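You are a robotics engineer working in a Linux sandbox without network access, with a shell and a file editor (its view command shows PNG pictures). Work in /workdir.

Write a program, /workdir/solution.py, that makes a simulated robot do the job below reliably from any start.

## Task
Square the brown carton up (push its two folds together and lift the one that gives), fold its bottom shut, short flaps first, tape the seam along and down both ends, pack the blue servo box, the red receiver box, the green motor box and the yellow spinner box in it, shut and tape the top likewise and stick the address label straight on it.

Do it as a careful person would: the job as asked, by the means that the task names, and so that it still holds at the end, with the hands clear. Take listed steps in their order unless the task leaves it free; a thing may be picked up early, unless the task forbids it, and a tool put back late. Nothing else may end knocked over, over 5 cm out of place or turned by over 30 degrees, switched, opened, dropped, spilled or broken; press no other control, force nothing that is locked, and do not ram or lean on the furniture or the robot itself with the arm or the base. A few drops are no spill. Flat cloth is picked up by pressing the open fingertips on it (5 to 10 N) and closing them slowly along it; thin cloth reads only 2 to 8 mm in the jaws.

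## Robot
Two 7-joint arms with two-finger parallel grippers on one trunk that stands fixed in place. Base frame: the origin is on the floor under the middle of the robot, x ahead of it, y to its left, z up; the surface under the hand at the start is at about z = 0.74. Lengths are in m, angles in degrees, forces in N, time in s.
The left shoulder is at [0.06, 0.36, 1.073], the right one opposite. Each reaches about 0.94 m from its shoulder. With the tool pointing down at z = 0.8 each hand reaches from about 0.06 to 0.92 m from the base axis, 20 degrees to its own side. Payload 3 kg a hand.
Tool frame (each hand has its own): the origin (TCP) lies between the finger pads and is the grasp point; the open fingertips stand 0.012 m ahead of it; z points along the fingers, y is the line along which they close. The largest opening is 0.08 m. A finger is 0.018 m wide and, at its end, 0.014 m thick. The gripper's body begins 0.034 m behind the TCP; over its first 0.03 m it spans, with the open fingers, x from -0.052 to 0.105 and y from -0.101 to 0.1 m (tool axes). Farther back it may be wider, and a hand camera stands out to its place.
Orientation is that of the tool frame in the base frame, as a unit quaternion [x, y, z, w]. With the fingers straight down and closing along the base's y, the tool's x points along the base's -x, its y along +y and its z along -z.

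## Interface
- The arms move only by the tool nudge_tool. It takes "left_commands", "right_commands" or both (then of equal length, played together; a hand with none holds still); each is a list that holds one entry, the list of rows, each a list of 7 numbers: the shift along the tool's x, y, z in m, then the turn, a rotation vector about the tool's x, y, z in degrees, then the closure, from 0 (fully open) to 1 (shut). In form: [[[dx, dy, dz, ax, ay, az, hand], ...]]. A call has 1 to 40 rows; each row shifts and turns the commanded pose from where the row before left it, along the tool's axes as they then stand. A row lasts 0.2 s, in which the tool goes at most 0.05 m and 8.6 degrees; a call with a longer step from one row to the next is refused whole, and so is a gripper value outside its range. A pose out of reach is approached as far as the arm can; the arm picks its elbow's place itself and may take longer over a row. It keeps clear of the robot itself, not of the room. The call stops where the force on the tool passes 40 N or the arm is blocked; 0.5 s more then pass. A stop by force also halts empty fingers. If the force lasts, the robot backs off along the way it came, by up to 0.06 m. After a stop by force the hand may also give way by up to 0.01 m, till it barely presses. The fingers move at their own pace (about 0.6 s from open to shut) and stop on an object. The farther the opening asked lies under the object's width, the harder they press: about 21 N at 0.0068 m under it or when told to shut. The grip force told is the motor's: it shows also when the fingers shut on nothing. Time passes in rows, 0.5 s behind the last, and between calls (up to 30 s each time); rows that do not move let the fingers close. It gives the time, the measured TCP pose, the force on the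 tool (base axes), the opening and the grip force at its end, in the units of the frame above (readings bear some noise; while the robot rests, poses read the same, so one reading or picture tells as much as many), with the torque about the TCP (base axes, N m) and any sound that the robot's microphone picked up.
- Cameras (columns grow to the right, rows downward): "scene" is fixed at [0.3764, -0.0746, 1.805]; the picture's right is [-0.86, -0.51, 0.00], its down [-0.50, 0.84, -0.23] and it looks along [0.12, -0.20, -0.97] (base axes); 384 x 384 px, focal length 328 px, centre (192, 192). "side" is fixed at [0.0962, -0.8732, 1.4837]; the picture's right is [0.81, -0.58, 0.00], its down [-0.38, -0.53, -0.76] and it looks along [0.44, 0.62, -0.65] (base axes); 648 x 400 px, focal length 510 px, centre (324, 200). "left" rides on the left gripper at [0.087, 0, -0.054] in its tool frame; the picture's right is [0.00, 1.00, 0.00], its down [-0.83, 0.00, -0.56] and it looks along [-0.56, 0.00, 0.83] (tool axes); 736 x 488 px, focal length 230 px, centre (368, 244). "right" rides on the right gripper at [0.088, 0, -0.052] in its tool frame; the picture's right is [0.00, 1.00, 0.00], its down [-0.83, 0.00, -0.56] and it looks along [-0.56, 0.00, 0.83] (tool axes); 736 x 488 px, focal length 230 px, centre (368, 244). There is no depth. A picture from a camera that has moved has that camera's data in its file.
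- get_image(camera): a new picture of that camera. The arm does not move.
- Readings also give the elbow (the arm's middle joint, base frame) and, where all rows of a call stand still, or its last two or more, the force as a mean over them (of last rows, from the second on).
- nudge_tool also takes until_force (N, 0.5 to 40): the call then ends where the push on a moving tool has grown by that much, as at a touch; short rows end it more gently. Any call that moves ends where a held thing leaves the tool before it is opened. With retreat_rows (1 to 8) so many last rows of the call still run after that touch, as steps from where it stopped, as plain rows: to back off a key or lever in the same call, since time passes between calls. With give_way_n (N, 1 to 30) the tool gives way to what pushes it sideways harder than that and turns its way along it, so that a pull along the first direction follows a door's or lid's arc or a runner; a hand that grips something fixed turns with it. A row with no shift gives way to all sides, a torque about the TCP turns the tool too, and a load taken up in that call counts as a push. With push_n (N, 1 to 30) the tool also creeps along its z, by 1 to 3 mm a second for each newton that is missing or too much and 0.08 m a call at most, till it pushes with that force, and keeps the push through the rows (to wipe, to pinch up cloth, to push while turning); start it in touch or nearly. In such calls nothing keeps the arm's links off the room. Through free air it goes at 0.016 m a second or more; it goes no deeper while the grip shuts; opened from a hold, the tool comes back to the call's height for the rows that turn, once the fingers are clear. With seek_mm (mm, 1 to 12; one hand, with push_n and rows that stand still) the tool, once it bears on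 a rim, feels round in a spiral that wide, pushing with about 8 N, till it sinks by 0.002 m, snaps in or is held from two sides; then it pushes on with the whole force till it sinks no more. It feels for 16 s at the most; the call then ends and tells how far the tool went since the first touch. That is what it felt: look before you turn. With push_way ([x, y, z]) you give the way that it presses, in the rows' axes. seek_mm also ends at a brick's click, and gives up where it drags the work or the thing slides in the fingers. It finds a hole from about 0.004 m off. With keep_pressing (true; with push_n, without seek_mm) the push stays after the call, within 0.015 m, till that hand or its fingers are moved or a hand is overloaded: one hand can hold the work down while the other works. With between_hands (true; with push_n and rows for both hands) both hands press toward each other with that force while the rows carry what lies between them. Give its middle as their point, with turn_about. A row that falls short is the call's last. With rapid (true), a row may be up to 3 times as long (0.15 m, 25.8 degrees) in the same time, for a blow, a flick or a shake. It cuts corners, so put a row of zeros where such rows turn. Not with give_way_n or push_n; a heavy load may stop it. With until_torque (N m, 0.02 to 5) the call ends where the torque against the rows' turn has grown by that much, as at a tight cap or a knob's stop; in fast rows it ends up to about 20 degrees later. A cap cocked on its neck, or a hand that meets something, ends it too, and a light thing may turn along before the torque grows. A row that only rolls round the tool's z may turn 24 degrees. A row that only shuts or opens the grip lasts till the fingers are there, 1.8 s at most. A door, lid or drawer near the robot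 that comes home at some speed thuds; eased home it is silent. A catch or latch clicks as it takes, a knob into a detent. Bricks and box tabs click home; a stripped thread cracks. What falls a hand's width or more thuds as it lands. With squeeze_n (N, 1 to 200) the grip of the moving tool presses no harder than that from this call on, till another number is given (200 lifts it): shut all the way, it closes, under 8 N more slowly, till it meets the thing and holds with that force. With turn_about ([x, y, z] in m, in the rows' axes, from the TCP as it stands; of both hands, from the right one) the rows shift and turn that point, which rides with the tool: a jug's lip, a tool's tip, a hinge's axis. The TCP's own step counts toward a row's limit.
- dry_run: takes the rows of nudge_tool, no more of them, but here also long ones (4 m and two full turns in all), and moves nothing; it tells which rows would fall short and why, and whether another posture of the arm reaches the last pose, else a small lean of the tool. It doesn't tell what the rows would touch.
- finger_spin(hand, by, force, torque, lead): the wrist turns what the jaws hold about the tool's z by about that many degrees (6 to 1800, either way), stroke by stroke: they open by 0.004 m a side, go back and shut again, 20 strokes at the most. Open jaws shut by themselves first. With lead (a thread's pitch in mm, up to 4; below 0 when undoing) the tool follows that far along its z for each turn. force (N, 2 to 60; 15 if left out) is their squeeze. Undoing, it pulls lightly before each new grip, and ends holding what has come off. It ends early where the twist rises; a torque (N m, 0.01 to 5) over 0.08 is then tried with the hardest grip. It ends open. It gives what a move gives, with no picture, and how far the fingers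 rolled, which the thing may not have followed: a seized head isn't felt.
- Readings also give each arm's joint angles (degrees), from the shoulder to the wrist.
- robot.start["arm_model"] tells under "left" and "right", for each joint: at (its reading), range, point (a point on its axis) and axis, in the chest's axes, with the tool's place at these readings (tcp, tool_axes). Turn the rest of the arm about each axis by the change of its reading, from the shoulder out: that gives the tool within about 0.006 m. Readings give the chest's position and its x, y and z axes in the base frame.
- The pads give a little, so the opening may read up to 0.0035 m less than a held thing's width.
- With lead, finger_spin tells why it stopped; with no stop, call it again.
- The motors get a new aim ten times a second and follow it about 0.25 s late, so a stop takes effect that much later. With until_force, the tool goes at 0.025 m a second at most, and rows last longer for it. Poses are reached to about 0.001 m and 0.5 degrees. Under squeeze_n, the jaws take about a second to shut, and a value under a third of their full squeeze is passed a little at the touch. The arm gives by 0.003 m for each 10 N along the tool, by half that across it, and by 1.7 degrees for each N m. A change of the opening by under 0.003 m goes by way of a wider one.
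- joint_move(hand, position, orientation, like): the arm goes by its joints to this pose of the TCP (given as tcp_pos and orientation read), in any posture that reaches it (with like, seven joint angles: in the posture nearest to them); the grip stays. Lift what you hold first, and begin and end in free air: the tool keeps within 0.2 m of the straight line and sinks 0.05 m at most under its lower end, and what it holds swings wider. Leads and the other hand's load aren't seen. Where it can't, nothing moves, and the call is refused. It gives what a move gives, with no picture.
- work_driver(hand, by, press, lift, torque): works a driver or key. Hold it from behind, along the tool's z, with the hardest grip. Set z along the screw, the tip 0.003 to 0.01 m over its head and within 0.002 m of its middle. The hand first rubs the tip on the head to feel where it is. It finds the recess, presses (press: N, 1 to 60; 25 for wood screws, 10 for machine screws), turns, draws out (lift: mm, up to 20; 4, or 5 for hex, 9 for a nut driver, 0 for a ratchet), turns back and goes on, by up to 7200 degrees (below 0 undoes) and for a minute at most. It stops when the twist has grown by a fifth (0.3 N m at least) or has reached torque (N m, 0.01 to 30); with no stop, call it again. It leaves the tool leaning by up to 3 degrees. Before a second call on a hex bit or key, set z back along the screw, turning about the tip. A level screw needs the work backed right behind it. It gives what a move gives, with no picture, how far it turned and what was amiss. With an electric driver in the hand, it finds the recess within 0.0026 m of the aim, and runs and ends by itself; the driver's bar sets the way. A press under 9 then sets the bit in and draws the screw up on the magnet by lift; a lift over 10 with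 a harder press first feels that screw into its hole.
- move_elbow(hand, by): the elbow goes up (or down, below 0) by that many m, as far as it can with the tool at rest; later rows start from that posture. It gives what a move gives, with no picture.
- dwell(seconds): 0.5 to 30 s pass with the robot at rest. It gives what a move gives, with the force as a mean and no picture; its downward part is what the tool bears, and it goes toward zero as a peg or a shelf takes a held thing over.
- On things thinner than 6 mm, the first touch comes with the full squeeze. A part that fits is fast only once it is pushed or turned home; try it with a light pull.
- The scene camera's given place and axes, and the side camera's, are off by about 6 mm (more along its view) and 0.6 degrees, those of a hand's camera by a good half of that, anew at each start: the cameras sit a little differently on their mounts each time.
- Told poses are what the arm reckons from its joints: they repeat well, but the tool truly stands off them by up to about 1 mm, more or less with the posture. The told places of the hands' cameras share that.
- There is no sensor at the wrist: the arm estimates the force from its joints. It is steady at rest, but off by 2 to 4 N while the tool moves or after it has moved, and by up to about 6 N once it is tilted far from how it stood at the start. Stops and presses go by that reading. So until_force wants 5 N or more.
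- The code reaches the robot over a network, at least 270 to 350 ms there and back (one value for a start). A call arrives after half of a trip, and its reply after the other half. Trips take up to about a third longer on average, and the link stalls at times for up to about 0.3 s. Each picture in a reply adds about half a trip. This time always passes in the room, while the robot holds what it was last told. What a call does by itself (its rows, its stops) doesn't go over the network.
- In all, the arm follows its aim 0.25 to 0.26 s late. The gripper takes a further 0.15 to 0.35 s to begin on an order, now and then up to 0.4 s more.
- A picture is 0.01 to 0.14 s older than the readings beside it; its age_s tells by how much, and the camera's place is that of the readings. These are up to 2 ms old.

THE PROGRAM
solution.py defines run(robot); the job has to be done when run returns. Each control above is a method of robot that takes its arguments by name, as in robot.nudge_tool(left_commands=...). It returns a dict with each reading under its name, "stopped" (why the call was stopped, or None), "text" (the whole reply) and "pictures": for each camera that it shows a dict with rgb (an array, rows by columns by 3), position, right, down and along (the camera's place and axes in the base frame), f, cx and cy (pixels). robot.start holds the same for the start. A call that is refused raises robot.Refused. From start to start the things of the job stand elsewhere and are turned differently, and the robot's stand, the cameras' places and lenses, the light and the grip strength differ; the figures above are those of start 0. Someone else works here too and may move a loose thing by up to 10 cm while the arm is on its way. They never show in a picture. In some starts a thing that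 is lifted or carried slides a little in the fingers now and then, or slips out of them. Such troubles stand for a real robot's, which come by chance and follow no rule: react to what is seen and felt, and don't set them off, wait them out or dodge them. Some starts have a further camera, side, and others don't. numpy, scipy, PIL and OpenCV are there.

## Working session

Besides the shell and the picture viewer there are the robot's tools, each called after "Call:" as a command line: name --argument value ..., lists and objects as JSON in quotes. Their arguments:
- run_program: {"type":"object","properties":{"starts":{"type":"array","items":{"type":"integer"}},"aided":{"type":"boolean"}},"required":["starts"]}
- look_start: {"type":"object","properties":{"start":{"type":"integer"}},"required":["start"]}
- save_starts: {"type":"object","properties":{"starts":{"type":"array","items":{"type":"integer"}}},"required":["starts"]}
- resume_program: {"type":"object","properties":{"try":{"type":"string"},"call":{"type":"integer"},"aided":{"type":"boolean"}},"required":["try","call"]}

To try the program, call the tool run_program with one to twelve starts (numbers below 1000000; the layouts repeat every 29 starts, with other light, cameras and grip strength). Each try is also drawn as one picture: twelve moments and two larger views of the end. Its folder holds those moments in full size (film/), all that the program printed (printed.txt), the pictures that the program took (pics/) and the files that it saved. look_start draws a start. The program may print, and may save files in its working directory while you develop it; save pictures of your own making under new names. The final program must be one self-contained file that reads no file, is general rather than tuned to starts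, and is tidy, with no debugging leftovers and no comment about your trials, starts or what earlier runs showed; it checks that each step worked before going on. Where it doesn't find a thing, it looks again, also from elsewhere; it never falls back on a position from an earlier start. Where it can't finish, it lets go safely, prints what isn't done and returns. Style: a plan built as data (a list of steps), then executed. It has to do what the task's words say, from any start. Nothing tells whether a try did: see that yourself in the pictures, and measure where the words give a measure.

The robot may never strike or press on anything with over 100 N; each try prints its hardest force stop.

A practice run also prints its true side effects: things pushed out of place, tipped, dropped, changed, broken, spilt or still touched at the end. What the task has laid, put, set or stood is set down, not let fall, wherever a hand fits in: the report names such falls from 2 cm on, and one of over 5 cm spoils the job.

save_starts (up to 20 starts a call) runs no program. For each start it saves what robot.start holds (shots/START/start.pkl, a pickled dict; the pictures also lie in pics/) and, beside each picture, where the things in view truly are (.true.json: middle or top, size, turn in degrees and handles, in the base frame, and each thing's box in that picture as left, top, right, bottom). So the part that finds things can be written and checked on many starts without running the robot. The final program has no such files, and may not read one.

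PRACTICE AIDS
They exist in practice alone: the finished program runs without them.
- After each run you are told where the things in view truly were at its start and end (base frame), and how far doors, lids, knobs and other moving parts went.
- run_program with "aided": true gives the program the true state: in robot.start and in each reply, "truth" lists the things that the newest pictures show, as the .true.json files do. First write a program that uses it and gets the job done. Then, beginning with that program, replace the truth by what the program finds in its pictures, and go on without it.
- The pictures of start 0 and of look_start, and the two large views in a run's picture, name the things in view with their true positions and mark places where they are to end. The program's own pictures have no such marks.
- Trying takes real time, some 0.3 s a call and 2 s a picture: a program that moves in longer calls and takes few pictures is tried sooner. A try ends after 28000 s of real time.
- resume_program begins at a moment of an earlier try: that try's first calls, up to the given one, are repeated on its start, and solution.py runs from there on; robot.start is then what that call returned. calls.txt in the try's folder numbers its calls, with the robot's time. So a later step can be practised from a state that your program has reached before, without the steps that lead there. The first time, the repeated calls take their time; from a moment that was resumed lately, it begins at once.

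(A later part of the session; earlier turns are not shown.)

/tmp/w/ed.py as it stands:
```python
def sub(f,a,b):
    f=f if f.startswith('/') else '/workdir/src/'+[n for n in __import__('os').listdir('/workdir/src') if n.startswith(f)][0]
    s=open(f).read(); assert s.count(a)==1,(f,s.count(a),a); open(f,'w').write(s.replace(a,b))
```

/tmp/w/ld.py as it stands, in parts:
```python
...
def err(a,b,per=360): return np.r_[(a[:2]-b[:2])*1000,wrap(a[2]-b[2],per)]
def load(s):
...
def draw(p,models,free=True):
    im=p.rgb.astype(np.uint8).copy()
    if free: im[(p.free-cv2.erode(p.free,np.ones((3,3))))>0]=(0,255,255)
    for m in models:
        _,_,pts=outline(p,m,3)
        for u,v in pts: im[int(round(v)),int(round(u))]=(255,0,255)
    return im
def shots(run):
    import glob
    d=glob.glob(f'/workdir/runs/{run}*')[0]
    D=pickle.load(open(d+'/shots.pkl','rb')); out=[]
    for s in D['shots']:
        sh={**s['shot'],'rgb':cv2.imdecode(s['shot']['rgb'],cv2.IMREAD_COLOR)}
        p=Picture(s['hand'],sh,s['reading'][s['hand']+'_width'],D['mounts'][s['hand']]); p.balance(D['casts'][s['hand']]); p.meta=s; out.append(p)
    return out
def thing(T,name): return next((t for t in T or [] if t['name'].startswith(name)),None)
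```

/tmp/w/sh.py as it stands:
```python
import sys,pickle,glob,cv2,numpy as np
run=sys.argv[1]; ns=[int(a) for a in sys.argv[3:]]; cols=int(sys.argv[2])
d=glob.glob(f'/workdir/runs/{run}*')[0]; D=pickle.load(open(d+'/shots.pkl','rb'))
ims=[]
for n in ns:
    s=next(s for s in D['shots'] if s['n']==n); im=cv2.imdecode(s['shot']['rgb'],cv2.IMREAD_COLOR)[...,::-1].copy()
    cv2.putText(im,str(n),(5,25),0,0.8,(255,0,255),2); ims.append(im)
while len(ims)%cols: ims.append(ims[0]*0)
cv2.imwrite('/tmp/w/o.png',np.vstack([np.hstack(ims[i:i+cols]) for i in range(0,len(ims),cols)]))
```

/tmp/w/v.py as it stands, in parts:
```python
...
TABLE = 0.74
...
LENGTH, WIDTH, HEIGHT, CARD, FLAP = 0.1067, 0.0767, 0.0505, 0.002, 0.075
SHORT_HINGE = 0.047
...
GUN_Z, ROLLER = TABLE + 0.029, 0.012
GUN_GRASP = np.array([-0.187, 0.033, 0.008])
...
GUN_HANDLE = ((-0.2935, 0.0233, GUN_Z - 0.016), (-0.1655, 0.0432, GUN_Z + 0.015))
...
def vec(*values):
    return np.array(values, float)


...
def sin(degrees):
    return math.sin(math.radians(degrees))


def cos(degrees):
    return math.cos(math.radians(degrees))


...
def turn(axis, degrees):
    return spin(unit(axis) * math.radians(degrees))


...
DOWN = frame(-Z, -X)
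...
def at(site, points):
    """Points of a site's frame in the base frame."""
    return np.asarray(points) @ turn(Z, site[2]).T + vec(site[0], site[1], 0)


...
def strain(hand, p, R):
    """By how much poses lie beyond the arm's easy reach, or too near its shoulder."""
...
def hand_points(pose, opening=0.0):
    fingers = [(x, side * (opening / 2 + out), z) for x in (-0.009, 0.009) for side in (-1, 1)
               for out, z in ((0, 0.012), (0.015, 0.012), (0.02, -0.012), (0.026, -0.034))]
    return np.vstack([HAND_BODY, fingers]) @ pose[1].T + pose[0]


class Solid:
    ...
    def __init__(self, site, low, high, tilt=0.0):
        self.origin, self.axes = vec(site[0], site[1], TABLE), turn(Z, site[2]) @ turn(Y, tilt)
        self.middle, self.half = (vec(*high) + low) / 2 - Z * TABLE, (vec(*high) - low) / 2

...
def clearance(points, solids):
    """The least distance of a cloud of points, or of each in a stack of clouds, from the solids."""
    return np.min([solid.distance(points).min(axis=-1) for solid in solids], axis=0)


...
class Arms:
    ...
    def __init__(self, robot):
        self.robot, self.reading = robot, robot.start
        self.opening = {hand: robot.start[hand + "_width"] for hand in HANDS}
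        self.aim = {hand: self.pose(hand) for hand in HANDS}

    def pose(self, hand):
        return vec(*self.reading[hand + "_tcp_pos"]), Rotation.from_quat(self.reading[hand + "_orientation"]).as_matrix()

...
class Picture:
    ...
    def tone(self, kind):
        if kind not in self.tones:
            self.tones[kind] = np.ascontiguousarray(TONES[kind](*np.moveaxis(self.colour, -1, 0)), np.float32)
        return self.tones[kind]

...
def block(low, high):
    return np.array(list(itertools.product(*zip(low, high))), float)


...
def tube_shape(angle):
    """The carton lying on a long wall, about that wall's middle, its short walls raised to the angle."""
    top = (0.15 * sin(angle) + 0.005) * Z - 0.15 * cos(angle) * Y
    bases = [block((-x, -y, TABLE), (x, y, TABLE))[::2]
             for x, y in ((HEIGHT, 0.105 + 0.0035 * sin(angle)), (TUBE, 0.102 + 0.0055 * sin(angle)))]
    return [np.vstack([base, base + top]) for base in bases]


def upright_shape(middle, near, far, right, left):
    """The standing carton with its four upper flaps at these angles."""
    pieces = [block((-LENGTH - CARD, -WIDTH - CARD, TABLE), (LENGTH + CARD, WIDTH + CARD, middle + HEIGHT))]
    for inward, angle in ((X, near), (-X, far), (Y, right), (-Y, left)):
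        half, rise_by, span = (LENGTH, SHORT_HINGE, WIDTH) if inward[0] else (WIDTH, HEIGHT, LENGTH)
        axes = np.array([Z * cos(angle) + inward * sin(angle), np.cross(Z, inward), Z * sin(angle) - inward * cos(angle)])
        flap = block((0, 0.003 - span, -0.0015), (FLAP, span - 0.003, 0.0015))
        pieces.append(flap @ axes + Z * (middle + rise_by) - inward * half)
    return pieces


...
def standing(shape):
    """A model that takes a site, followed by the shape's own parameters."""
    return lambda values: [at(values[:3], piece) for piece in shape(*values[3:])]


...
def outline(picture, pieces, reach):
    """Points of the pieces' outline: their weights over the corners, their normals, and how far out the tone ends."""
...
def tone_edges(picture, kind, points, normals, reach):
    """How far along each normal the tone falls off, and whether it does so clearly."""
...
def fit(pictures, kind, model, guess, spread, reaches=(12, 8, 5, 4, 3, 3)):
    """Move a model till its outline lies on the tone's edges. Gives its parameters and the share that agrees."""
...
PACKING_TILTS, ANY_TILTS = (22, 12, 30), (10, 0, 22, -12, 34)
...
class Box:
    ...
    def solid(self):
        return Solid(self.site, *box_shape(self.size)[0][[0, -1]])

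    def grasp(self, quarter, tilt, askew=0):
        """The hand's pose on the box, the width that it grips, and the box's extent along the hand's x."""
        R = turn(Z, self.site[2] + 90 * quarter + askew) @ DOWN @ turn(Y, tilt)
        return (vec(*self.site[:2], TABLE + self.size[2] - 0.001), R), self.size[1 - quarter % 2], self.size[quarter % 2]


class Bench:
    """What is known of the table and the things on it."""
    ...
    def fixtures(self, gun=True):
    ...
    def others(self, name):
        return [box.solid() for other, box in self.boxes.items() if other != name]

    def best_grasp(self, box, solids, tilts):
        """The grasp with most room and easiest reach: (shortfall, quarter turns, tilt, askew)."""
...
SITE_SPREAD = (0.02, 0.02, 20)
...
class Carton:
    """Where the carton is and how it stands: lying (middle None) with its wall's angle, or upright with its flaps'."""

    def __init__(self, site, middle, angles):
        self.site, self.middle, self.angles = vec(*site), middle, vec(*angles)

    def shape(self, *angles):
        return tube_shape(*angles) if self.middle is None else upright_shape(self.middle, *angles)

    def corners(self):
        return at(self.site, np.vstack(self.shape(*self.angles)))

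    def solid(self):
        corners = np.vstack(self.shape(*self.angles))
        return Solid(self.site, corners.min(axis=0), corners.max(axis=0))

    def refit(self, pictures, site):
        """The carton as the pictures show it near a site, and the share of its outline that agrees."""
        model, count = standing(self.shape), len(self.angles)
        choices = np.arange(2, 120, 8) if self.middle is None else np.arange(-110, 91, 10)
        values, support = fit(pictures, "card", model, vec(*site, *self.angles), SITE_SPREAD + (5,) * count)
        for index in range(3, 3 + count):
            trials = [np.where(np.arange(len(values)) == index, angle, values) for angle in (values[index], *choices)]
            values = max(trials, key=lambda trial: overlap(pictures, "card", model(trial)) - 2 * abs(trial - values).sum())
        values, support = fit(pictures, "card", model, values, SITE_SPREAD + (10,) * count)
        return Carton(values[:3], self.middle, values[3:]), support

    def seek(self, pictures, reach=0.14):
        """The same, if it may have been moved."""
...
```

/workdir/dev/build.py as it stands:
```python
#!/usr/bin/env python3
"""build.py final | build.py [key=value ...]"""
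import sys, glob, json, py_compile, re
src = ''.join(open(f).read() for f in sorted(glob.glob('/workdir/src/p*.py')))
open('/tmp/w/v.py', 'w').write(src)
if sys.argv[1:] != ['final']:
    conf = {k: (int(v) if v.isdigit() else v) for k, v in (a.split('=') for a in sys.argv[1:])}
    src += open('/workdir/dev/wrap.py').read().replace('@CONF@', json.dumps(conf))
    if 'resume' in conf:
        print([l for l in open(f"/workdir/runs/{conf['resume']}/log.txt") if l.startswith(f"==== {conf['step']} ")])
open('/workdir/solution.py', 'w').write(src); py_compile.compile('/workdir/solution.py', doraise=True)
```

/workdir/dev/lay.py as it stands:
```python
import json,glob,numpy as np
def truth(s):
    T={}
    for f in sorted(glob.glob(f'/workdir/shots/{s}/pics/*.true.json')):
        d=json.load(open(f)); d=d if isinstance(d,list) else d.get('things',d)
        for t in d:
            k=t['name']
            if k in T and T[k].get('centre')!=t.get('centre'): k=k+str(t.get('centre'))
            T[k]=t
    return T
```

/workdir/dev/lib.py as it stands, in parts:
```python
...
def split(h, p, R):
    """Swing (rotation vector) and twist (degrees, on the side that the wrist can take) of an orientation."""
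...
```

```bash
cd /tmp/w; sed -i "s#d=glob.glob(f'/workdir/runs/{run}\*')\[0\]#run=run.replace(':','_start'); d=(glob.glob(f'/workdir/runs/{run}')+glob.glob(f'/workdir/runs/{run}*'))[0]#" sh.py ld.py; python3 - <<'EOF'
import pickle
D=pickle.load(open('/workdir/runs/056_start8/shots.pkl','rb'))
print([(s['n'],s['hand'][0],s['who'].split(':')[0][:8]) for s in D['shots'] if 110<s['n']<170 or s['n']>305])
EOF
/workdir/dev/lg 056:8 8 | sed -E 's/(add|blu|gre|red|yel)\[[^]]*\] //g' | cut -c1-150 | tail -32; grep -E 'SEE|peak|====' /workdir/runs/056_start8/log.txt | grep -v SEEK | cut -c1-110 | paste - - - | cut -c1-220 | tail -20
```

```text
[(112, 'l', 'see_cart'), (113, 'r', 'see_cart'), (115, 'l', 'confirm_'), (116, 'r', 'confirm_'), (122, 'r', 'take_gun'), (128, 'r', 'take_gun'), (130, 'r', 'tape'), (153, 'l', 'see_cart'), (154, 'r', 'see_cart'), (156, 'l', 'see_cart'), (157, 'r', 'see_cart'), (159, 'l', 'see_cart'), (160, 'r', 'see_cart'), (163, 'l', 'confirm_'), (164, 'r', 'confirm_'), (309, 'r', 'take_gun'), (315, 'r', 'take_gun')]
[129] tape:1407 t325 |R 770,-312,1207 F5,1,-5 w21.9 ## gun[779,-304,1161 y177 t91] 
[130] get_i tape:1408 ## Ft=0 gun[779,-303,1160 y177 t91] 
[131] tape:1409 t329 |R 789,-311,1027 F6,-1,-6 w21.9 ## gun[788,-303,980 y179 t91] 
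[132] tape:1409 t331 |R 776,-312,1041 F7,-1,-7 w21.9 ## C[551,-235,867 y-178 t90] gun[776,-304,994 y180 t91] 
[133] tape:1409 t333 |R 776,-312,1077 F9,-0,-8 w21.9 <heard: rip> ## C[552,-235,867 y-178 t90] gun[776,-304,1029 y180 t90] 
[134] tape:1409 t337 |R 735,-312,1105 F5,-0,-4 w21.9 ## C[552,-235,866 y-178 t90] Ft=1 gun[744,-304,1059 y179 t90] 
[135] tape:1409 t342 |R 620,-314,1118 F6,-1,3 w21.9 <heard: rip, rip, rip, rip> ## C[552,-234,866 y-178 t90] gun[641,-305,1075 y8 t91] 
[136] tape:1410 t345 |L 498,-225,999 F0,-1,1 w24.0 ## gun[640,-306,1075 y9 t91] 
[137] tape:1412 t348 |L 562,-241,933 F3,-1,11 w0.0 ## gun[640,-306,1075 y8 t91] 
[138] tape:1413 t355 |R 390,-317,1107 F6,-1,-0 w21.9 <heard: rip, rip, rip, rip, rip> ## gun[428,-309,1078 y2 t91] 
[139] tape:1413 t360 |R 325,-319,1061 F3,-1,-7 w22.4 <heard: rip> ## C[554,-233,866 y-178 t90] gun[370,-310,1044 y2 t90] 
[140] tape:1413 t365 |R 285,-319,1008 F-1,-1,-6 w22.8 ## C[556,-233,866 y-177 t90] Ft=2 gun[333,-310,1006 y2 t90] 
[141] tape:1413 t367 |R 285,-319,971 F1,-1,-4 w22.8 <heard: rip> ## C[556,-234,866 y-177 t90] Ft=1 gun[333,-310,969 y2 t90] 
[142] tape:1413 t373 |R 357,-318,1041 F3,-0,-6 w22.8 ## gun[395,-310,1013 y2 t90] 
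[143] tape:1413 t376 |R 313,-318,1041 F5,0,-6 w22.8 ## gun[352,-310,1013 y2 t90] 
[144] tape:1413 t378 |R 325,-319,1149 F3,-1,-6 w22.8 <heard: snap> ## gun[359,-311,1117 y2 t90] 
[145] tape:1414 t380 |L 559,-90,1082 F0,0,-0 w0.0 ## C[555,-232,866 y-177 t90] 
[146] return_gun:1384 t383 |R 420,-550,1150 F6,0,-6 w22.8 ## gun[455,-541,1117 y2 t90] 
[147] return_gun:1385 t388 |R 591,-760,1027 F2,-0,-5 w21.9 ## gun[629,-731,1017 y15 t3] 
[148] return_gun:1386 t391 |R 591,-759,797 F1,-1,-4 w21.9 ## gun[629,-730,787 y16 t3] 
[149] return_gun:1387 t392 |R 592,-759,778 F2,-2,-3 w21.9 ## gun[630,-730,770 y16 t1] 
[150] return_gun:1388 t394 |R 591,-759,776 F2,-2,-0 w55.9 ## gun[630,-730,769 y16 t0] 
[151] return_gun:1389 t397 |R 590,-760,926 F1,-1,-2 w55.9
[152] see_carton:1105 t402 |L 442,-291,1011 F-1,1,1 w79.6 |R 684,-323,1013 F2,-0,-0 w80.1
   SEEK 560,-307 y4.0 a90,90,89,87 q0.48
[155] see_carton:1105 t406 |L 479,-223,1077 F0,0,-0 w79.6 |R 647,-392,1077 F2,-0,-4 w80.1 ## Bt=1 
   SEEK 559,-307 y3.7 a84,84,89,87 q0.50
   SEE err -4.1,1.2 y0.7 angles 84,84,89,87 true 90,90,90,90 at 563,-308 y3.0 BAD
[158] see_carton:1105 t411 |L 519,-197,1054 F-0,1,2 w79.6 |R 608,-420,1054 F2,-1,-1 w80.1
   SEEK 564,-306 y2.6 a85,83,83,86 q0.58
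   SEE err 0.6,2.9 y-0.4 angles 85,83,83,86 true 90,90,90,90 at 563,-308 y3.0
   peak 12 sites 
==== 0 find the things after call 0 cpu 0	   peak 4 sites 	==== 1 make room after call 12 cpu 7
   peak 4 sites {'lying': [0.55, -0.3, -5.0], 'bottom up': [0.565, -0.31, 0.0], 'top up': [0.545, -0.315, 0.0]	==== 2 bring the flat carton into reach after call 34 cpu 14	   SEE err 0.1,1.3 y0.3 angles 3 true 2 at 471,-
   SEE err -0.4,0.9 y-0.1 angles 2 true 2 at 549,-304 y-4.0	   peak 22 sites 	==== 3 square the carton up after call 46 cpu 14
   SEE err 0.6,3.1 y-0.0 angles 88 true 89 at 545,-350 y-4.0 BAD	   peak 20 sites 	==== 4 stand it bottom up after call 62 cpu 15
   SEE err 1.2,-0.9 y0.2 angles 2,1,1,-0 true -0,0,0,0 at 553,-310 y90.0	   peak 11 sites 	==== 5 fold the bottom's short flaps after call 74 cpu 15
   SEE err 1.6,3.3 y0.4 angles 85,86,2,-0 true 89,89,0,0 at 553,-310 y90.0 BAD	   peak 6 sites 	==== 6 turn it lengthwise after call 83 cpu 15
   SEE err -1.1,1.8 y-2.2 angles 90,89,1,-1 true 89,89,0,-0 at 561,-309 y0.0 BAD	   peak 4 sites 	==== 7 fold the bottom's long flaps after call 93 cpu 16
   SEE err -1.6,1.4 y-1.6 angles 90,89,54,53 true 89,89,52,52 at 561,-310 y0.0	   peak 10 sites 	==== 8 tape the bottom after call 102 cpu 16
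   SEE err -3.0,2.2 y-1.0 angles 90,84,52,52 true 89,89,52,52 at 566,-310 y2.0	   SEE err -4.1,1.2 y0.7 angles 84,84,89,87 true 90,90,90,90 at 563,-308 y3.0 BAD	   SEE err 0.6,2.9 y-0.4 angles 85,83,83,86 true 90,90,90,9
   peak 12 sites 	==== 9 turn the carton over after call 160 cpu 20	   SEE err -2.1,1.7 y-2.2 angles 2,0,-1,0 true -0,0,1,1 at 546,-315 y-1.0 BAD
   peak 12 sites 	==== 10 spread the top's long flaps after call 174 cpu 20	   SEE err -4.7,1.6 y-0.0 angles 5,-2,-69,-69 true -0,0,-68,-71 at 546,-314 y-1.0 BAD
   peak 9 sites 	==== 11 spread the top's short flaps after call 183 cpu 20	   SEE err -6.2,1.6 y-0.1 angles -34,-12,-68,-70 true -41,-9,-68,-70 at 546,-304 y-1.0 BAD
   peak 14 sites 	==== 12 pack the blue servo box after call 199 cpu 21	   peak 4 sites 
==== 13 pack the red receiver box after call 214 cpu 21	   peak 4 sites 	==== 14 pack the green motor box after call 229 cpu 21
   peak 4 sites 	==== 15 pack the yellow spinner box after call 244 cpu 21	   peak 5 sites 
==== 16 fold the top's short flaps after call 259 cpu 21	   SEE err -6.1,1.5 y-0.2 angles -34,-12,-68,-69 true -41,-9,-68,-70 at 546,-304 y-1.0 BAD	   SEE err -1.5,1.4 y-0.3 angles 89,88,-68,-69 true 88,91,-68,-70 at 546
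   peak 13 sites 	==== 17 fold the top's long flaps after call 279 cpu 22	   SEE err 0.4,0.6 y-1.9 angles 89,89,41,40 true 88,91,41,39 at 545,-294 y-1.0
   peak 11 sites 	==== 18 tape the top after call 289 cpu 22	   SEE err -2.3,1.8 y-1.1 angles 89,88,41,40 true 88,91,41,39 at 544,-315 y2.0
   peak 13 sites 		
```

```bash
cd /tmp/w; python3 sh.py 056:8 2 128 315 153 154
```

```text
(no output)
```

View /tmp/w/o.png

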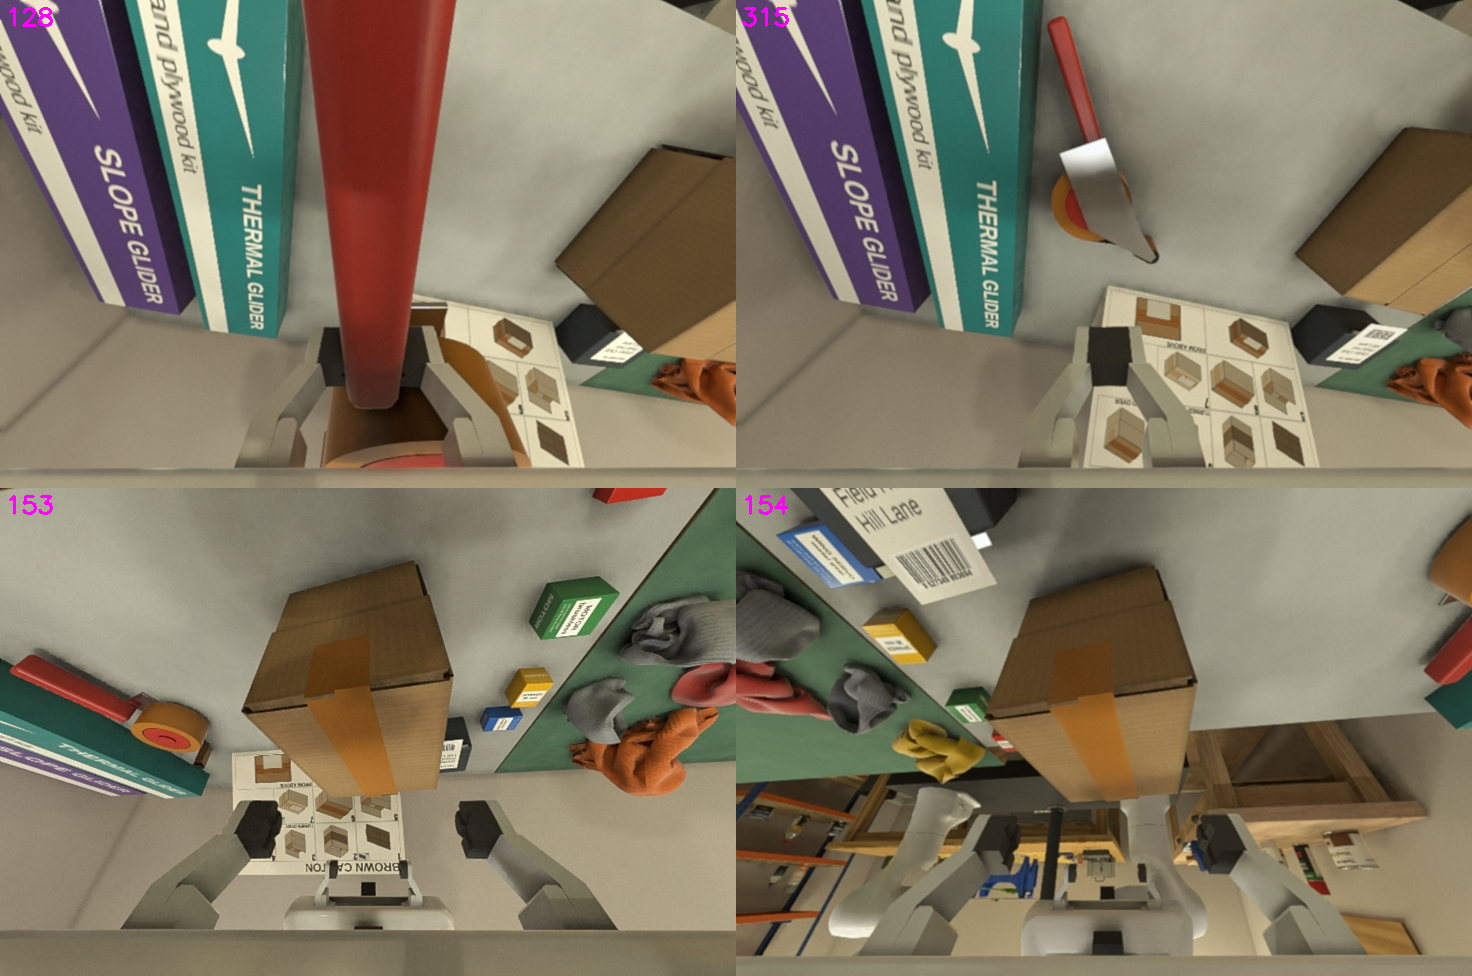

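```bash
cd /tmp/w; cat > a.py <<'EOF'
from ld import *
P=shots('056:8')
S=[p for p in P if p.meta.get('true')]
ims=[]
for p in S:
    if p.meta['n'] in (199,):
        Q=[q for q in P if p.meta['n']-1<=q.meta['n']<=p.meta['n']]
        t=Carton(**p.meta['true']); b=Carton(**p.meta['belief']); c,q=b.seek(Q); print(p.meta['n'],c.site,c.angles,q,t.site,t.angles)
        for q in Q: ims.append(draw(q,[standing(t.shape)(vec(*t.site,*t.angles))])[:400])
print([(p.meta['n'],p.meta['who'][:6]) for p in P if 195<p.meta['n']<216])
for p in P:
    if p.meta['n'] in (207,214): ims.append(draw(p,[standing(t.shape)(vec(*t.site,*t.angles))])[:400])
cv2.imwrite('o.png',np.vstack([np.hstack(ims[:2]),np.hstack(ims[2:4])])[...,::-1])
EOF
python3 a.py
```

```text
199 [ 0.54  -0.302 -1.068] [-33.625 -12.218 -67.904 -69.602] 0.5785123966942148 [ 0.546 -0.304 -1.   ] [-40.9  -9.2 -68.  -70.5]
[(198, 'see_ca'), (199, 'see_ca'), (201, 'pick:1'), (207, 'confir'), (214, 'confir')]
```

View /tmp/w/o.png

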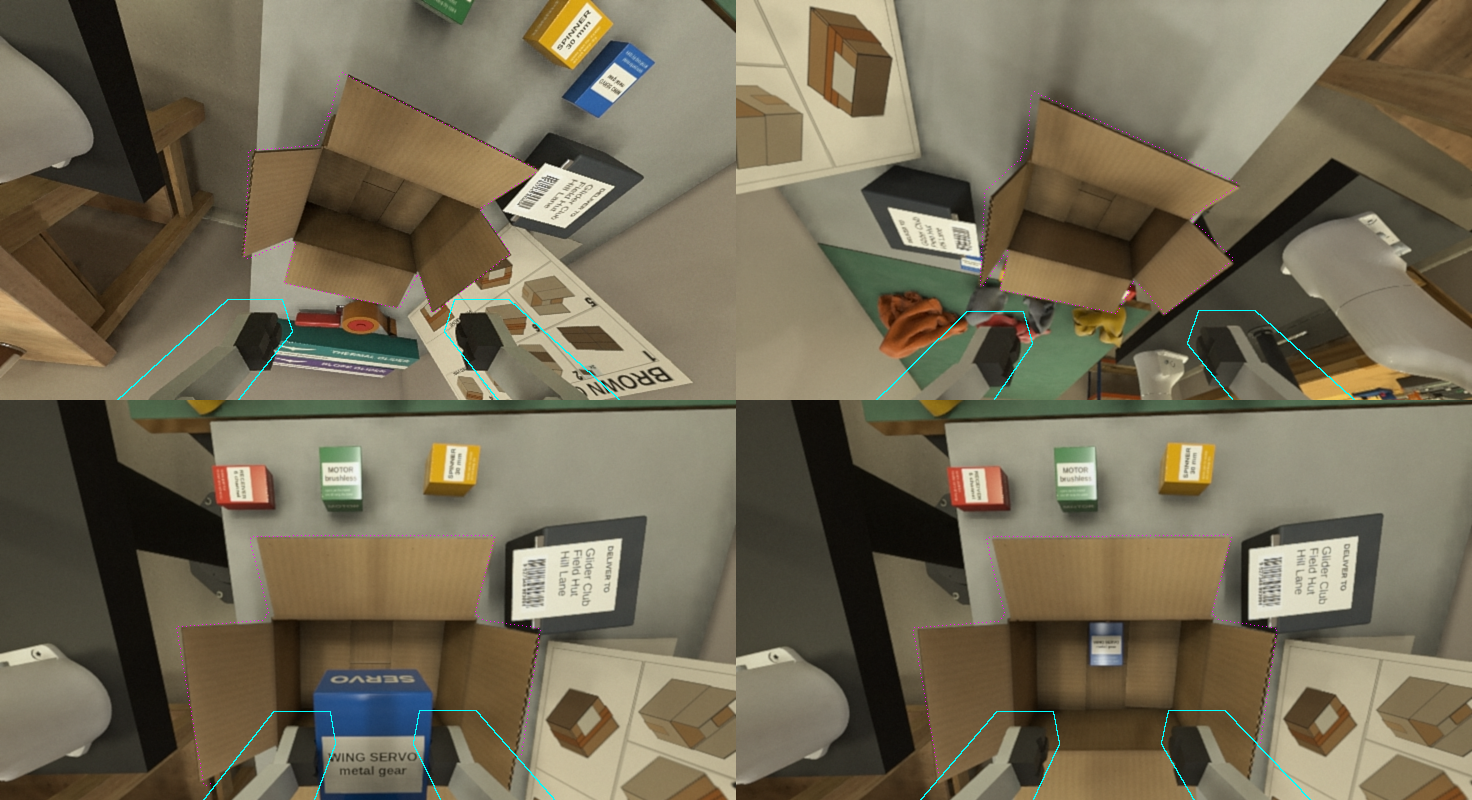

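```bash
cd /tmp/w; cat > a.py <<'EOF'
from ld import *
P=shots('056:8')
Q=[q for q in P if 198<=q.meta['n']<=199]; t=Carton(**Q[1].meta['true'])
m=standing(t.shape)
for qq in (Q,Q[:1],Q[1:]):
  for r in ((12,8,5,4,3,3),(4,3,3)):
    v,s=fit(qq,'card',m,vec(*t.site,*t.angles),SITE_SPREAD+(10,)*4,r); print(len(qq),r,err(v,t.site),v[3:],s)
ims=[]
for q in Q:
    im=np.repeat(q.tone('card')[...,None]*255,3,2).astype(np.uint8)
    w,n,p=outline(q,m(vec(*t.site,*t.angles)),4); g,c=tone_edges(q,'card',p,n,4)
    for a,b,gg,cc in zip(p,n,g,c):
        u,v=np.round(a).astype(int); im[v,u]=(255,0,255)
        if cc: u,v=np.round(a+b*gg).astype(int); im[v,u]=(0,255,0)
    ims.append(cv2.resize(im[60:330,220:560],None,fx=2,fy=2,interpolation=0))
cv2.imwrite('o.png',np.hstack(ims)[...,::-1])
EOF
python3 a.py
```

```text
2 (12, 8, 5, 4, 3, 3) [ 0.411  1.397 -0.197] [-42.396  -6.838 -67.655 -69.667] 0.5567226890756303
2 (4, 3, 3) [ 0.395  1.401 -0.196] [-42.39   -6.849 -67.658 -69.663] 0.5576519916142557
1 (12, 8, 5, 4, 3, 3) [ 4.128 -1.7   -0.137] [-43.897  -6.784 -70.092 -74.747] 0.6176470588235294
1 (4, 3, 3) [ 0.703 -1.339 -0.068] [-40.463  -9.523 -69.909 -74.282] 0.6378600823045267
1 (12, 8, 5, 4, 3, 3) [-5.362  3.755 -0.244] [-39.775 -11.322 -70.396 -70.506] 0.6623376623376623
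1 (4, 3, 3) [ 0.956 -1.431 -0.44 ] [-39.53   -6.393 -64.287 -67.958] 0.6077586206896551
```

View /tmp/w/o.png

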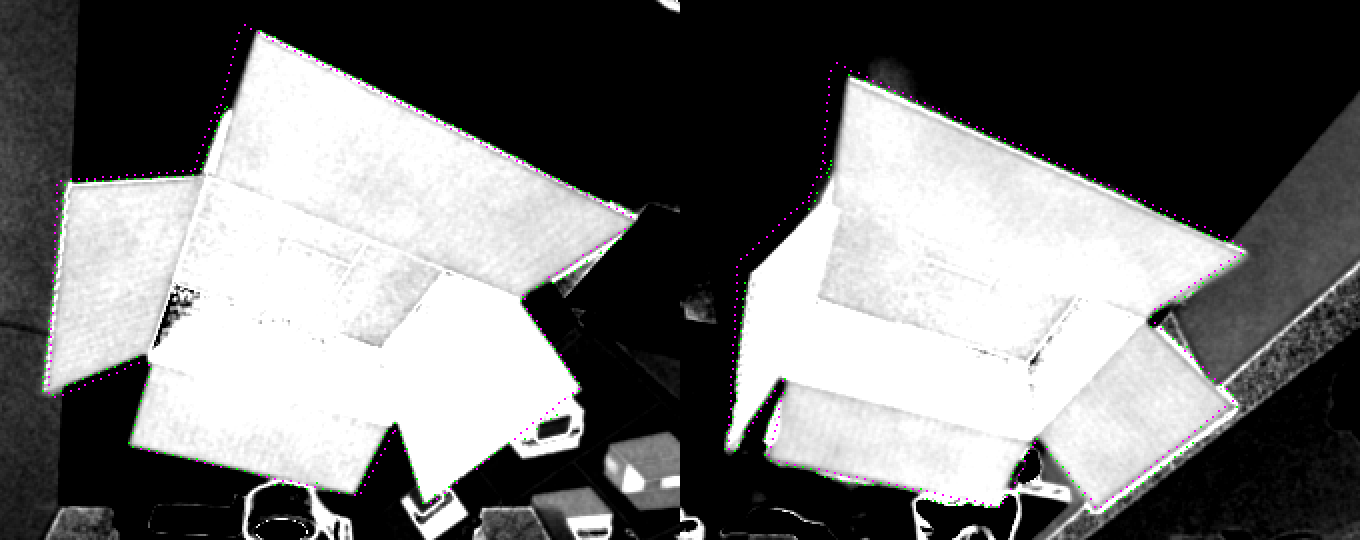

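```bash
cd /workdir; grep -oE '^\[[0-9]+\] [a-z]+ [a-z_]+|[LR]w=[0-9]+' runs/056_start8/log.txt | awk '/^\[/{l=$0} /w=/{print l, $0}' | tail -22 | tr '\n' ';'; echo; cd /tmp/w; cat > a.py <<'EOF'
from ld import *
def state(run,k):
    S=pickle.load(open(f'/workdir/runs/{run}/state{k}.pkl','rb')); b=Bench(0,0,0); vars(b).update(S['bench']); b.boxes={k:Box(**v) for k,v in S['bench']['boxes'].items()}
    return b,Carton(**S['carton'])
for s,name in ((19,'green'),(22,'yellow'),(25,'yellow')):
    b,c=state(f'056_start{s}',1); box=b.boxes[name]; solids=b.fixtures()+b.others(name)+[c.solid()]
    g=b.best_grasp(box,solids,ANY_TILTS); pose,w,_=box.grasp(*g[1:]); pts=hand_points(pose,w+0.022)
    print(s,b.feeder,box.site,g,[round(clearance(pts,[x]),3) for x in solids[:3]],round(strain('right',*pose),3),pose[1][:,0],pose[1][:,2])
    print(thing(truth(s),'label feeder'))
EOF
python3 a.py 2>&1 | cut -c1-330
```

```text
[53] nudge square_up Lw=105;[53] nudge square_up Rw=105;[54] nudge square_up Lw=109;[54] nudge square_up Rw=109;[56] nudge square_up Lw=131;[56] nudge square_up Rw=131;[57] nudge square_up Lw=135;[57] nudge square_up Rw=135;[59] nudge square_up Lw=89;[59] nudge square_up Rw=89;[68] nudge stand_up Rw=88;[69] nudge stand_up Rw=89;[71] nudge stand_up Lw=90;[71] nudge stand_up Rw=90;[80] nudge fold_bottom_short_flaps Lw=89;[80] nudge fold_bottom_short_flaps Rw=89;[88] nudge turn_lengthwise Lw=87;[88] nudge turn_lengthwise Rw=87;[109] nudge shift_carton Lw=88;[109] nudge shift_carton Rw=88;[119] nudge tape Lw=92;[119] nudge tape Rw=92;
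19 [ 0.873 -0.135 -2.267] [  0.796  -0.012 120.524] (np.float64(0.0041802530020919005), 1, 22, 0) [np.float64(0.122), np.float64(0.006), np.float64(0.001)] -0.023 [0.799 0.471 0.375] [ 0.323  0.19  -0.927]
Traceback (most recent call last):
  File "/tmp/w/a.py", line 9, in <module>
    print(thing(truth(s),'label feeder'))
          ~~~~~^^^^^^^^^^^^^^^^^^^^^^^^^
  File "/tmp/w/ld.py", line 36, in thing
    def thing(T,name): return next((t for t in T or [] if t['name'].startswith(name)),None)
                              ~~~~^^^^^^^^^^^^^^^^^^^^^^^^^^^^^^^^^^^^^^^^^^^^^^^^^^^^^^^^^
  File "/tmp/w/ld.py", line 36, in <genexpr>
    def thing(T,name): return next((t for t in T or [] if t['name'].startswith(name)),None)
                                                          ~^^^^^^^^
TypeError: string indices must be integers, not 'str'
```

```bash
cd /tmp/w; sed -i '$d' a.py; python3 a.py | sed 's/np.float64//g' | cut -c1-250; /workdir/dev/lg 056:8 8 | sed -E 's/(add|blu|gre|red|yel)\[[^]]*\] //g' | cut -c1-170 | head -22 | grep -v '^   '; python3 - <<'EOF'
import cv2,numpy as np,glob
ims=[]
for s in (22,25):
    f=sorted(glob.glob(f'/workdir/runs/056_start{s}/film/*'));print(f[-3:])
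EOF
```

```text
19 [ 0.873 -0.135 -2.267] [  0.796  -0.012 120.524] ((0.0041802530020919005), 1, 22, 0) [(0.122), (0.006), (0.001)] -0.023 [0.799 0.471 0.375] [ 0.323  0.19  -0.927]
22 [ 0.736 -0.142  3.651] [ 0.797 -0.001 96.711] ((0.011299332718218643), 3, -12, 0) [(0.094), (-0.006), (0.003)] 0.011 [-0.971 -0.114 -0.208] [ 0.206  0.024 -0.978]
25 [ 0.876 -0.129 18.039] [  0.823   0.007 126.318] ((0.008180253002091905), 1, 22, -12) [(0.135), (0.0), (-0.003)] 0.009 [0.845 0.382 0.375] [ 0.341  0.154 -0.927]
==== 8 tape the bottom after call 102 cpu 16
[103] shift_carton:1293 t269 |L 563,-168,1038 F0,2,1 w0.0 |R 555,-449,1038 F3,-1,-1 w0.0
[106] shift_carton:1295 t272 |L 563,-208,886 F1,1,1 w0.0 |R 557,-406,887 F3,-2,-0 w0.0
[107] shift_carton:1296 t274 |L 564,-214,890 F2,10,-1 w0.0 |R 558,-402,890 F3,-10,-1 w0.0 ## C[566,-231,871 y180 t90] 
[108] shift_carton:1297 t276 |L 566,-217,891 F1,9,-1 w0.0 |R 566,-404,891 F3,-10,-1 w0.0 ## C[569,-233,871 y-179 t90] 
[109] shift_carton:1298 t278 |L 564,-211,887 F1,-0,-1 w0.0 |R 565,-409,886 F4,-2,-1 w0.0 ## C[567,-233,866 y-178 t90] Bw=92 Lw=88 Rw=88 
[110] shift_carton:1299 t281 |L 565,-169,1039 F1,1,1 w0.0 |R 565,-450,1040 F2,-2,-3 w0.0
[111] see_carton:1105 t289 |L 520,-198,1098 F0,0,-0 w80.1 |R 609,-421,1098 F2,0,-1 w79.6
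[114] shut_long_flaps:1273 t294 |L 626,-230,1056 F1,0,2 w0.0 |R 629,-382,1058 F2,-4,-1 w0.0
[117] shut_long_flaps:1275 t299 |L 628,-268,934 F0,5,10 w0.0 |R 629,-344,934 F4,-5,7 w0.0 ## C[567,-232,866 y-178 t90] Bb=90 Fb=90 Lb=90 Rb=90 
[118] tape:1402 t300 |L 628,-268,940 F0,5,4 w0.0 ## Fb=80 
[119] tape:1404 t304 |L 501,-305,933 F0,2,9 w24.5 ## C[552,-233,866 y-178 t90] Bt=-0 Bw=88 Fb=90 Lw=92 Rw=92 
[120] take_gun:1366 t304 |R 628,-343,960 F3,-2,-2 w0.0 ## C[552,-234,866 y-178 t90] 
[121] take_gun:1368 t308 |R 589,-757,936 F1,-1,1 w55.8
[123] take_gun:1373 t310 |R 590,-760,807 F2,-1,-1 w55.8
[124] take_gun:1374 t312 |R 590,-759,776 F2,-1,-0 w55.8
[125] take_gun:1376 t313 |R 590,-759,776 F1,0,2 w21.9
[126] take_gun:1377 t315 |R 589,-759,806 F1,0,-5 w21.9 ## gun[627,-730,799 y16 t0] 
[127] take_gun:1378 t318 |R 589,-760,1026 F2,-2,-6 w21.9 ## gun[627,-731,1019 y15 t0] 
['/workdir/runs/056_start22/film/09_35s.png', '/workdir/runs/056_start22/film/10_40s.png', '/workdir/runs/056_start22/film/11_40s.png']
['/workdir/runs/056_start25/film/09_74s.png', '/workdir/runs/056_start25/film/10_79s.png', '/workdir/runs/056_start25/film/11_83s.png']
```

```bash
cd /tmp/w; cat > e.py <<'EOF'
from ed import sub
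sub('p2','''def upright_shape(middle, near, far, right, left):
    """The standing carton with its four upper flaps at these angles."""
    pieces = [block((-LENGTH - CARD, -WIDTH - CARD, TABLE), (LENGTH + CARD, WIDTH + CARD, middle + HEIGHT))]
    for inward, angle in ((X, near), (-X, far), (Y, right), (-Y, left)):
        half, rise_by, span = (LENGTH, SHORT_HINGE, WIDTH) if inward[0] else (WIDTH, HEIGHT, LENGTH)
        axes = np.array([Z * cos(angle) + inward * sin(angle), np.cross(Z, inward), Z * sin(angle) - inward * cos(angle)])
        flap = block((0, 0.003 - span, -0.0015), (FLAP, span - 0.003, 0.0015))
        pieces.append(flap @ axes + Z * (middle + rise_by) - inward * half)
    return pieces
''','''def upright_shape(middle, near, far, right, left, skew=0.0):
    """The standing carton with its four upper flaps at these angles, and its short walls askew."""
    shear = np.array([X, turn(Z, skew) @ Y, Z])
    pieces = [block((-LENGTH - CARD, -WIDTH - CARD, TABLE), (LENGTH + CARD, WIDTH + CARD, middle + HEIGHT)) @ shear]
    for inward, angle in ((X, near), (-X, far), (Y, right), (-Y, left)):
        half, rise_by, span, yaw = (LENGTH, SHORT_HINGE, WIDTH, skew) if inward[0] else (WIDTH, HEIGHT, LENGTH, 0)
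        axes = np.array([Z * cos(angle) + inward * sin(angle), np.cross(Z, inward), Z * sin(angle) - inward * cos(angle)])
        flap = block((0, 0.003 - span, -0.0015), (FLAP, span - 0.003, 0.0015))
        pieces.append(flap @ axes @ turn(Z, -yaw) + Z * (middle + rise_by) - inward * half @ shear)
    return pieces
''')
sub('p5','''    def __init__(self, site, middle, angles):
        self.site, self.middle, self.angles = vec(*site), middle, vec(*angles)

    def shape(self, *angles):
        return tube_shape(*angles) if self.middle is None else upright_shape(self.middle, *angles)

    def corners(self):
        return at(self.site, np.vstack(self.shape(*self.angles)))
''','''    def __init__(self, site, middle, angles, skew=0.0):
        self.site, self.middle, self.angles, self.skew = vec(*site), middle, vec(*angles), skew

    def shape(self, *angles):
        return tube_shape(angles[0]) if self.middle is None else upright_shape(self.middle, *angles)

    def pieces(self):
        return [at(self.site, piece) for piece in self.shape(*self.angles, self.skew)]

    def corners(self):
        return np.vstack(self.pieces())
''')
sub('p5','''model, vec(*site, *self.angles), SITE_SPREAD + (5,) * count)''','''model, vec(*site, *self.angles, self.skew), SITE_SPREAD + (5,) * count + (2,))''')
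sub('p5','''SITE_SPREAD + (10,) * count)
        return Carton(values[:3], self.middle, values[3:]), support''','''SITE_SPREAD + (10,) * count + (2,))
        return Carton(values[:3], self.middle, values[3:-1], values[-1]), support''')
EOF
python3 e.py; /workdir/dev/build.py override=1 attempts=1; cat > ev.py <<'EOF'
from ld import *
for run in sys.argv[1:]:
    P=shots(run)
    for i,p in enumerate(P):
        if p.meta.get('true'):
            t=Carton(**p.meta['true']); b=Carton(**p.meta['belief']); Q=P[i-1:i+1]; c,q=b.seek(Q)
            print(p.meta['n'],'err %4.1f %4.1f %4.1f'%tuple(err(c.site,t.site)),'q%.2f'%q,'sk%.1f'%c.skew,np.round(c.angles-t.angles).astype(int),end=' | ' if i%4<2 else '\n')
    print()
EOF
python3 ev.py 056:8 053
```

```text
37 err  0.1  1.3  0.3 q0.75 sk0.0 [1]
46 err -0.4  0.9 -0.1 q0.82 sk0.0 [0]
62 err  0.6  3.1 -0.0 q0.58 sk0.0 [-1]
74 err  1.3 -1.4  0.2 q0.69 sk-0.9 [2 0 1 0]
83 err  1.4  0.5  0.5 q0.71 sk-3.3 [-3 -4  2  0]
93 err -1.1  1.3 -1.9 q0.56 sk-1.0 [  1   0 -43 -47] | 102 err -0.2  0.4 -1.3 q0.63 sk-3.2 [-2 -2 -1  1] | 113 err  0.3  3.0  0.0 q0.62 sk-4.6 [-2 -3  0  1] | 157 err -0.4  0.8 -0.2 q0.67 sk5.2 [-2  0  3 -4]
160 err  0.6  3.0 -0.2 q0.58 sk-0.1 [-5 -7 -7 -4] | 174 err  1.5 -1.2  0.0 q0.69 sk-2.3 [ 0  3 63 60] | 183 err  1.1  1.3 -0.0 q0.78 sk-3.4 [35 12  0  1] | 199 err -1.9  1.5 -0.0 q0.67 sk-3.0 [2 0 0 1]
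262 err -2.6  1.4 -0.1 q0.67 sk-2.7 [-126  -98    0    1] | 279 err -0.3  1.3 -0.3 q0.69 sk-4.4 [ 0 -3  0  1] | 289 err -2.2 -1.4 -0.3 q0.58 sk-2.9 [ 1 -3  2  0] | 300 err  0.1 -1.2 -0.5 q0.61 sk-4.2 [ 0 -2  2  0] | 
40 err  0.5 -0.8  0.1 q0.67 sk0.0 [-1]
52 err  0.7  0.6 -0.0 q0.70 sk-1.7 [ 1  2  2 -1]
61 err  0.3 -0.2  0.4 q0.80 sk-2.3 [-4 -4  1 -1]
71 err -0.7 -0.1 -1.3 q0.71 sk-1.8 [-4 -5  1 -2]
80 err  0.0  0.7 -0.6 q0.72 sk-3.3 [-2 -8  3  2]
116 err -0.6 -0.9 -2.5 q0.59 sk-2.2 [-4 -3 -1 -5]
130 err -1.6 -0.5 -0.1 q0.79 sk2.2 [2 0 0 1]
139 err -2.2 -0.0 -0.2 q0.77 sk2.6 [ 2 -1 -3 -2]
155 err -1.8 -0.6  0.2 q0.75 sk1.9 [ 0  0 -1 -4]
218 err -2.4  0.6  0.1 q0.71 sk2.4 [ 0 -1 -2 -2] | 235 err -0.5 -1.0  0.4 q0.68 sk1.0 [ 1  2 -1 -3]
245 err -0.3  0.1  0.3 q0.70 sk0.6 [-64 -27 -48 -49]
281 err -0.6 -0.1 -0.5 q0.75 sk0.2 [-3 -3 -3 -4] | 
```

```bash
cd /tmp/w; grep -n "skew" /workdir/src/*.py | wc -l; cat > a.py <<'EOF'
from ld import *
P=shots('056:8')
def hand_pose(p):
    r=p.meta['reading']; return vec(*r[p.hand+'_tcp_pos']),Rotation.from_quat(r[p.hand+'_orientation']).as_matrix()
ims=[]
for p in P:
    if p.meta['n'] in (128,130):
        pos,R=hand_pose(p); p.free[:]=1; p.free[455:]=0
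        def model(v):
            h=(block(*GUN_HANDLE)-Z*GUN_Z-GUN_GRASP)@DOWN
            h=h*(1,1,1); h[h[:,0]>0.05,0]=0.075
            return [pos+(h@(turn(Y,v[2])@turn(Z,v[3])).T+vec(v[0],v[4],v[1]))@R.T]
        for kind in ('gun','red'):
            v,q=fit([p],kind,model,(0,0,0,0,0),(0.01,0.005,5,1,0.001),(20,12,8,5,3,3)); print(p.meta['n'],kind,v*(1000,1000,1,1,1000),q)
        im=draw(p,[model(v)],False); t=np.repeat(p.tone('red')[...,None]*255,3,2).astype(np.uint8)
        ims+=[im[:,240:560],t[:,240:560]]
cv2.imwrite('o.png',np.hstack(ims)[...,::-1])
EOF
python3 a.py
```

```text
19
128 gun [ 0.588  0.475 -0.51  -0.571 -0.793] 0.691358024691358
128 red [-0.902  0.661 -0.567 -0.62  -0.721] 0.7453416149068323
130 gun [-3.97   0.779 -0.074 -0.201 -1.339] 0.46540880503144655
130 red [-0.14  -0.187 -0.781 -0.526 -0.961] 0.6807228915662651
```

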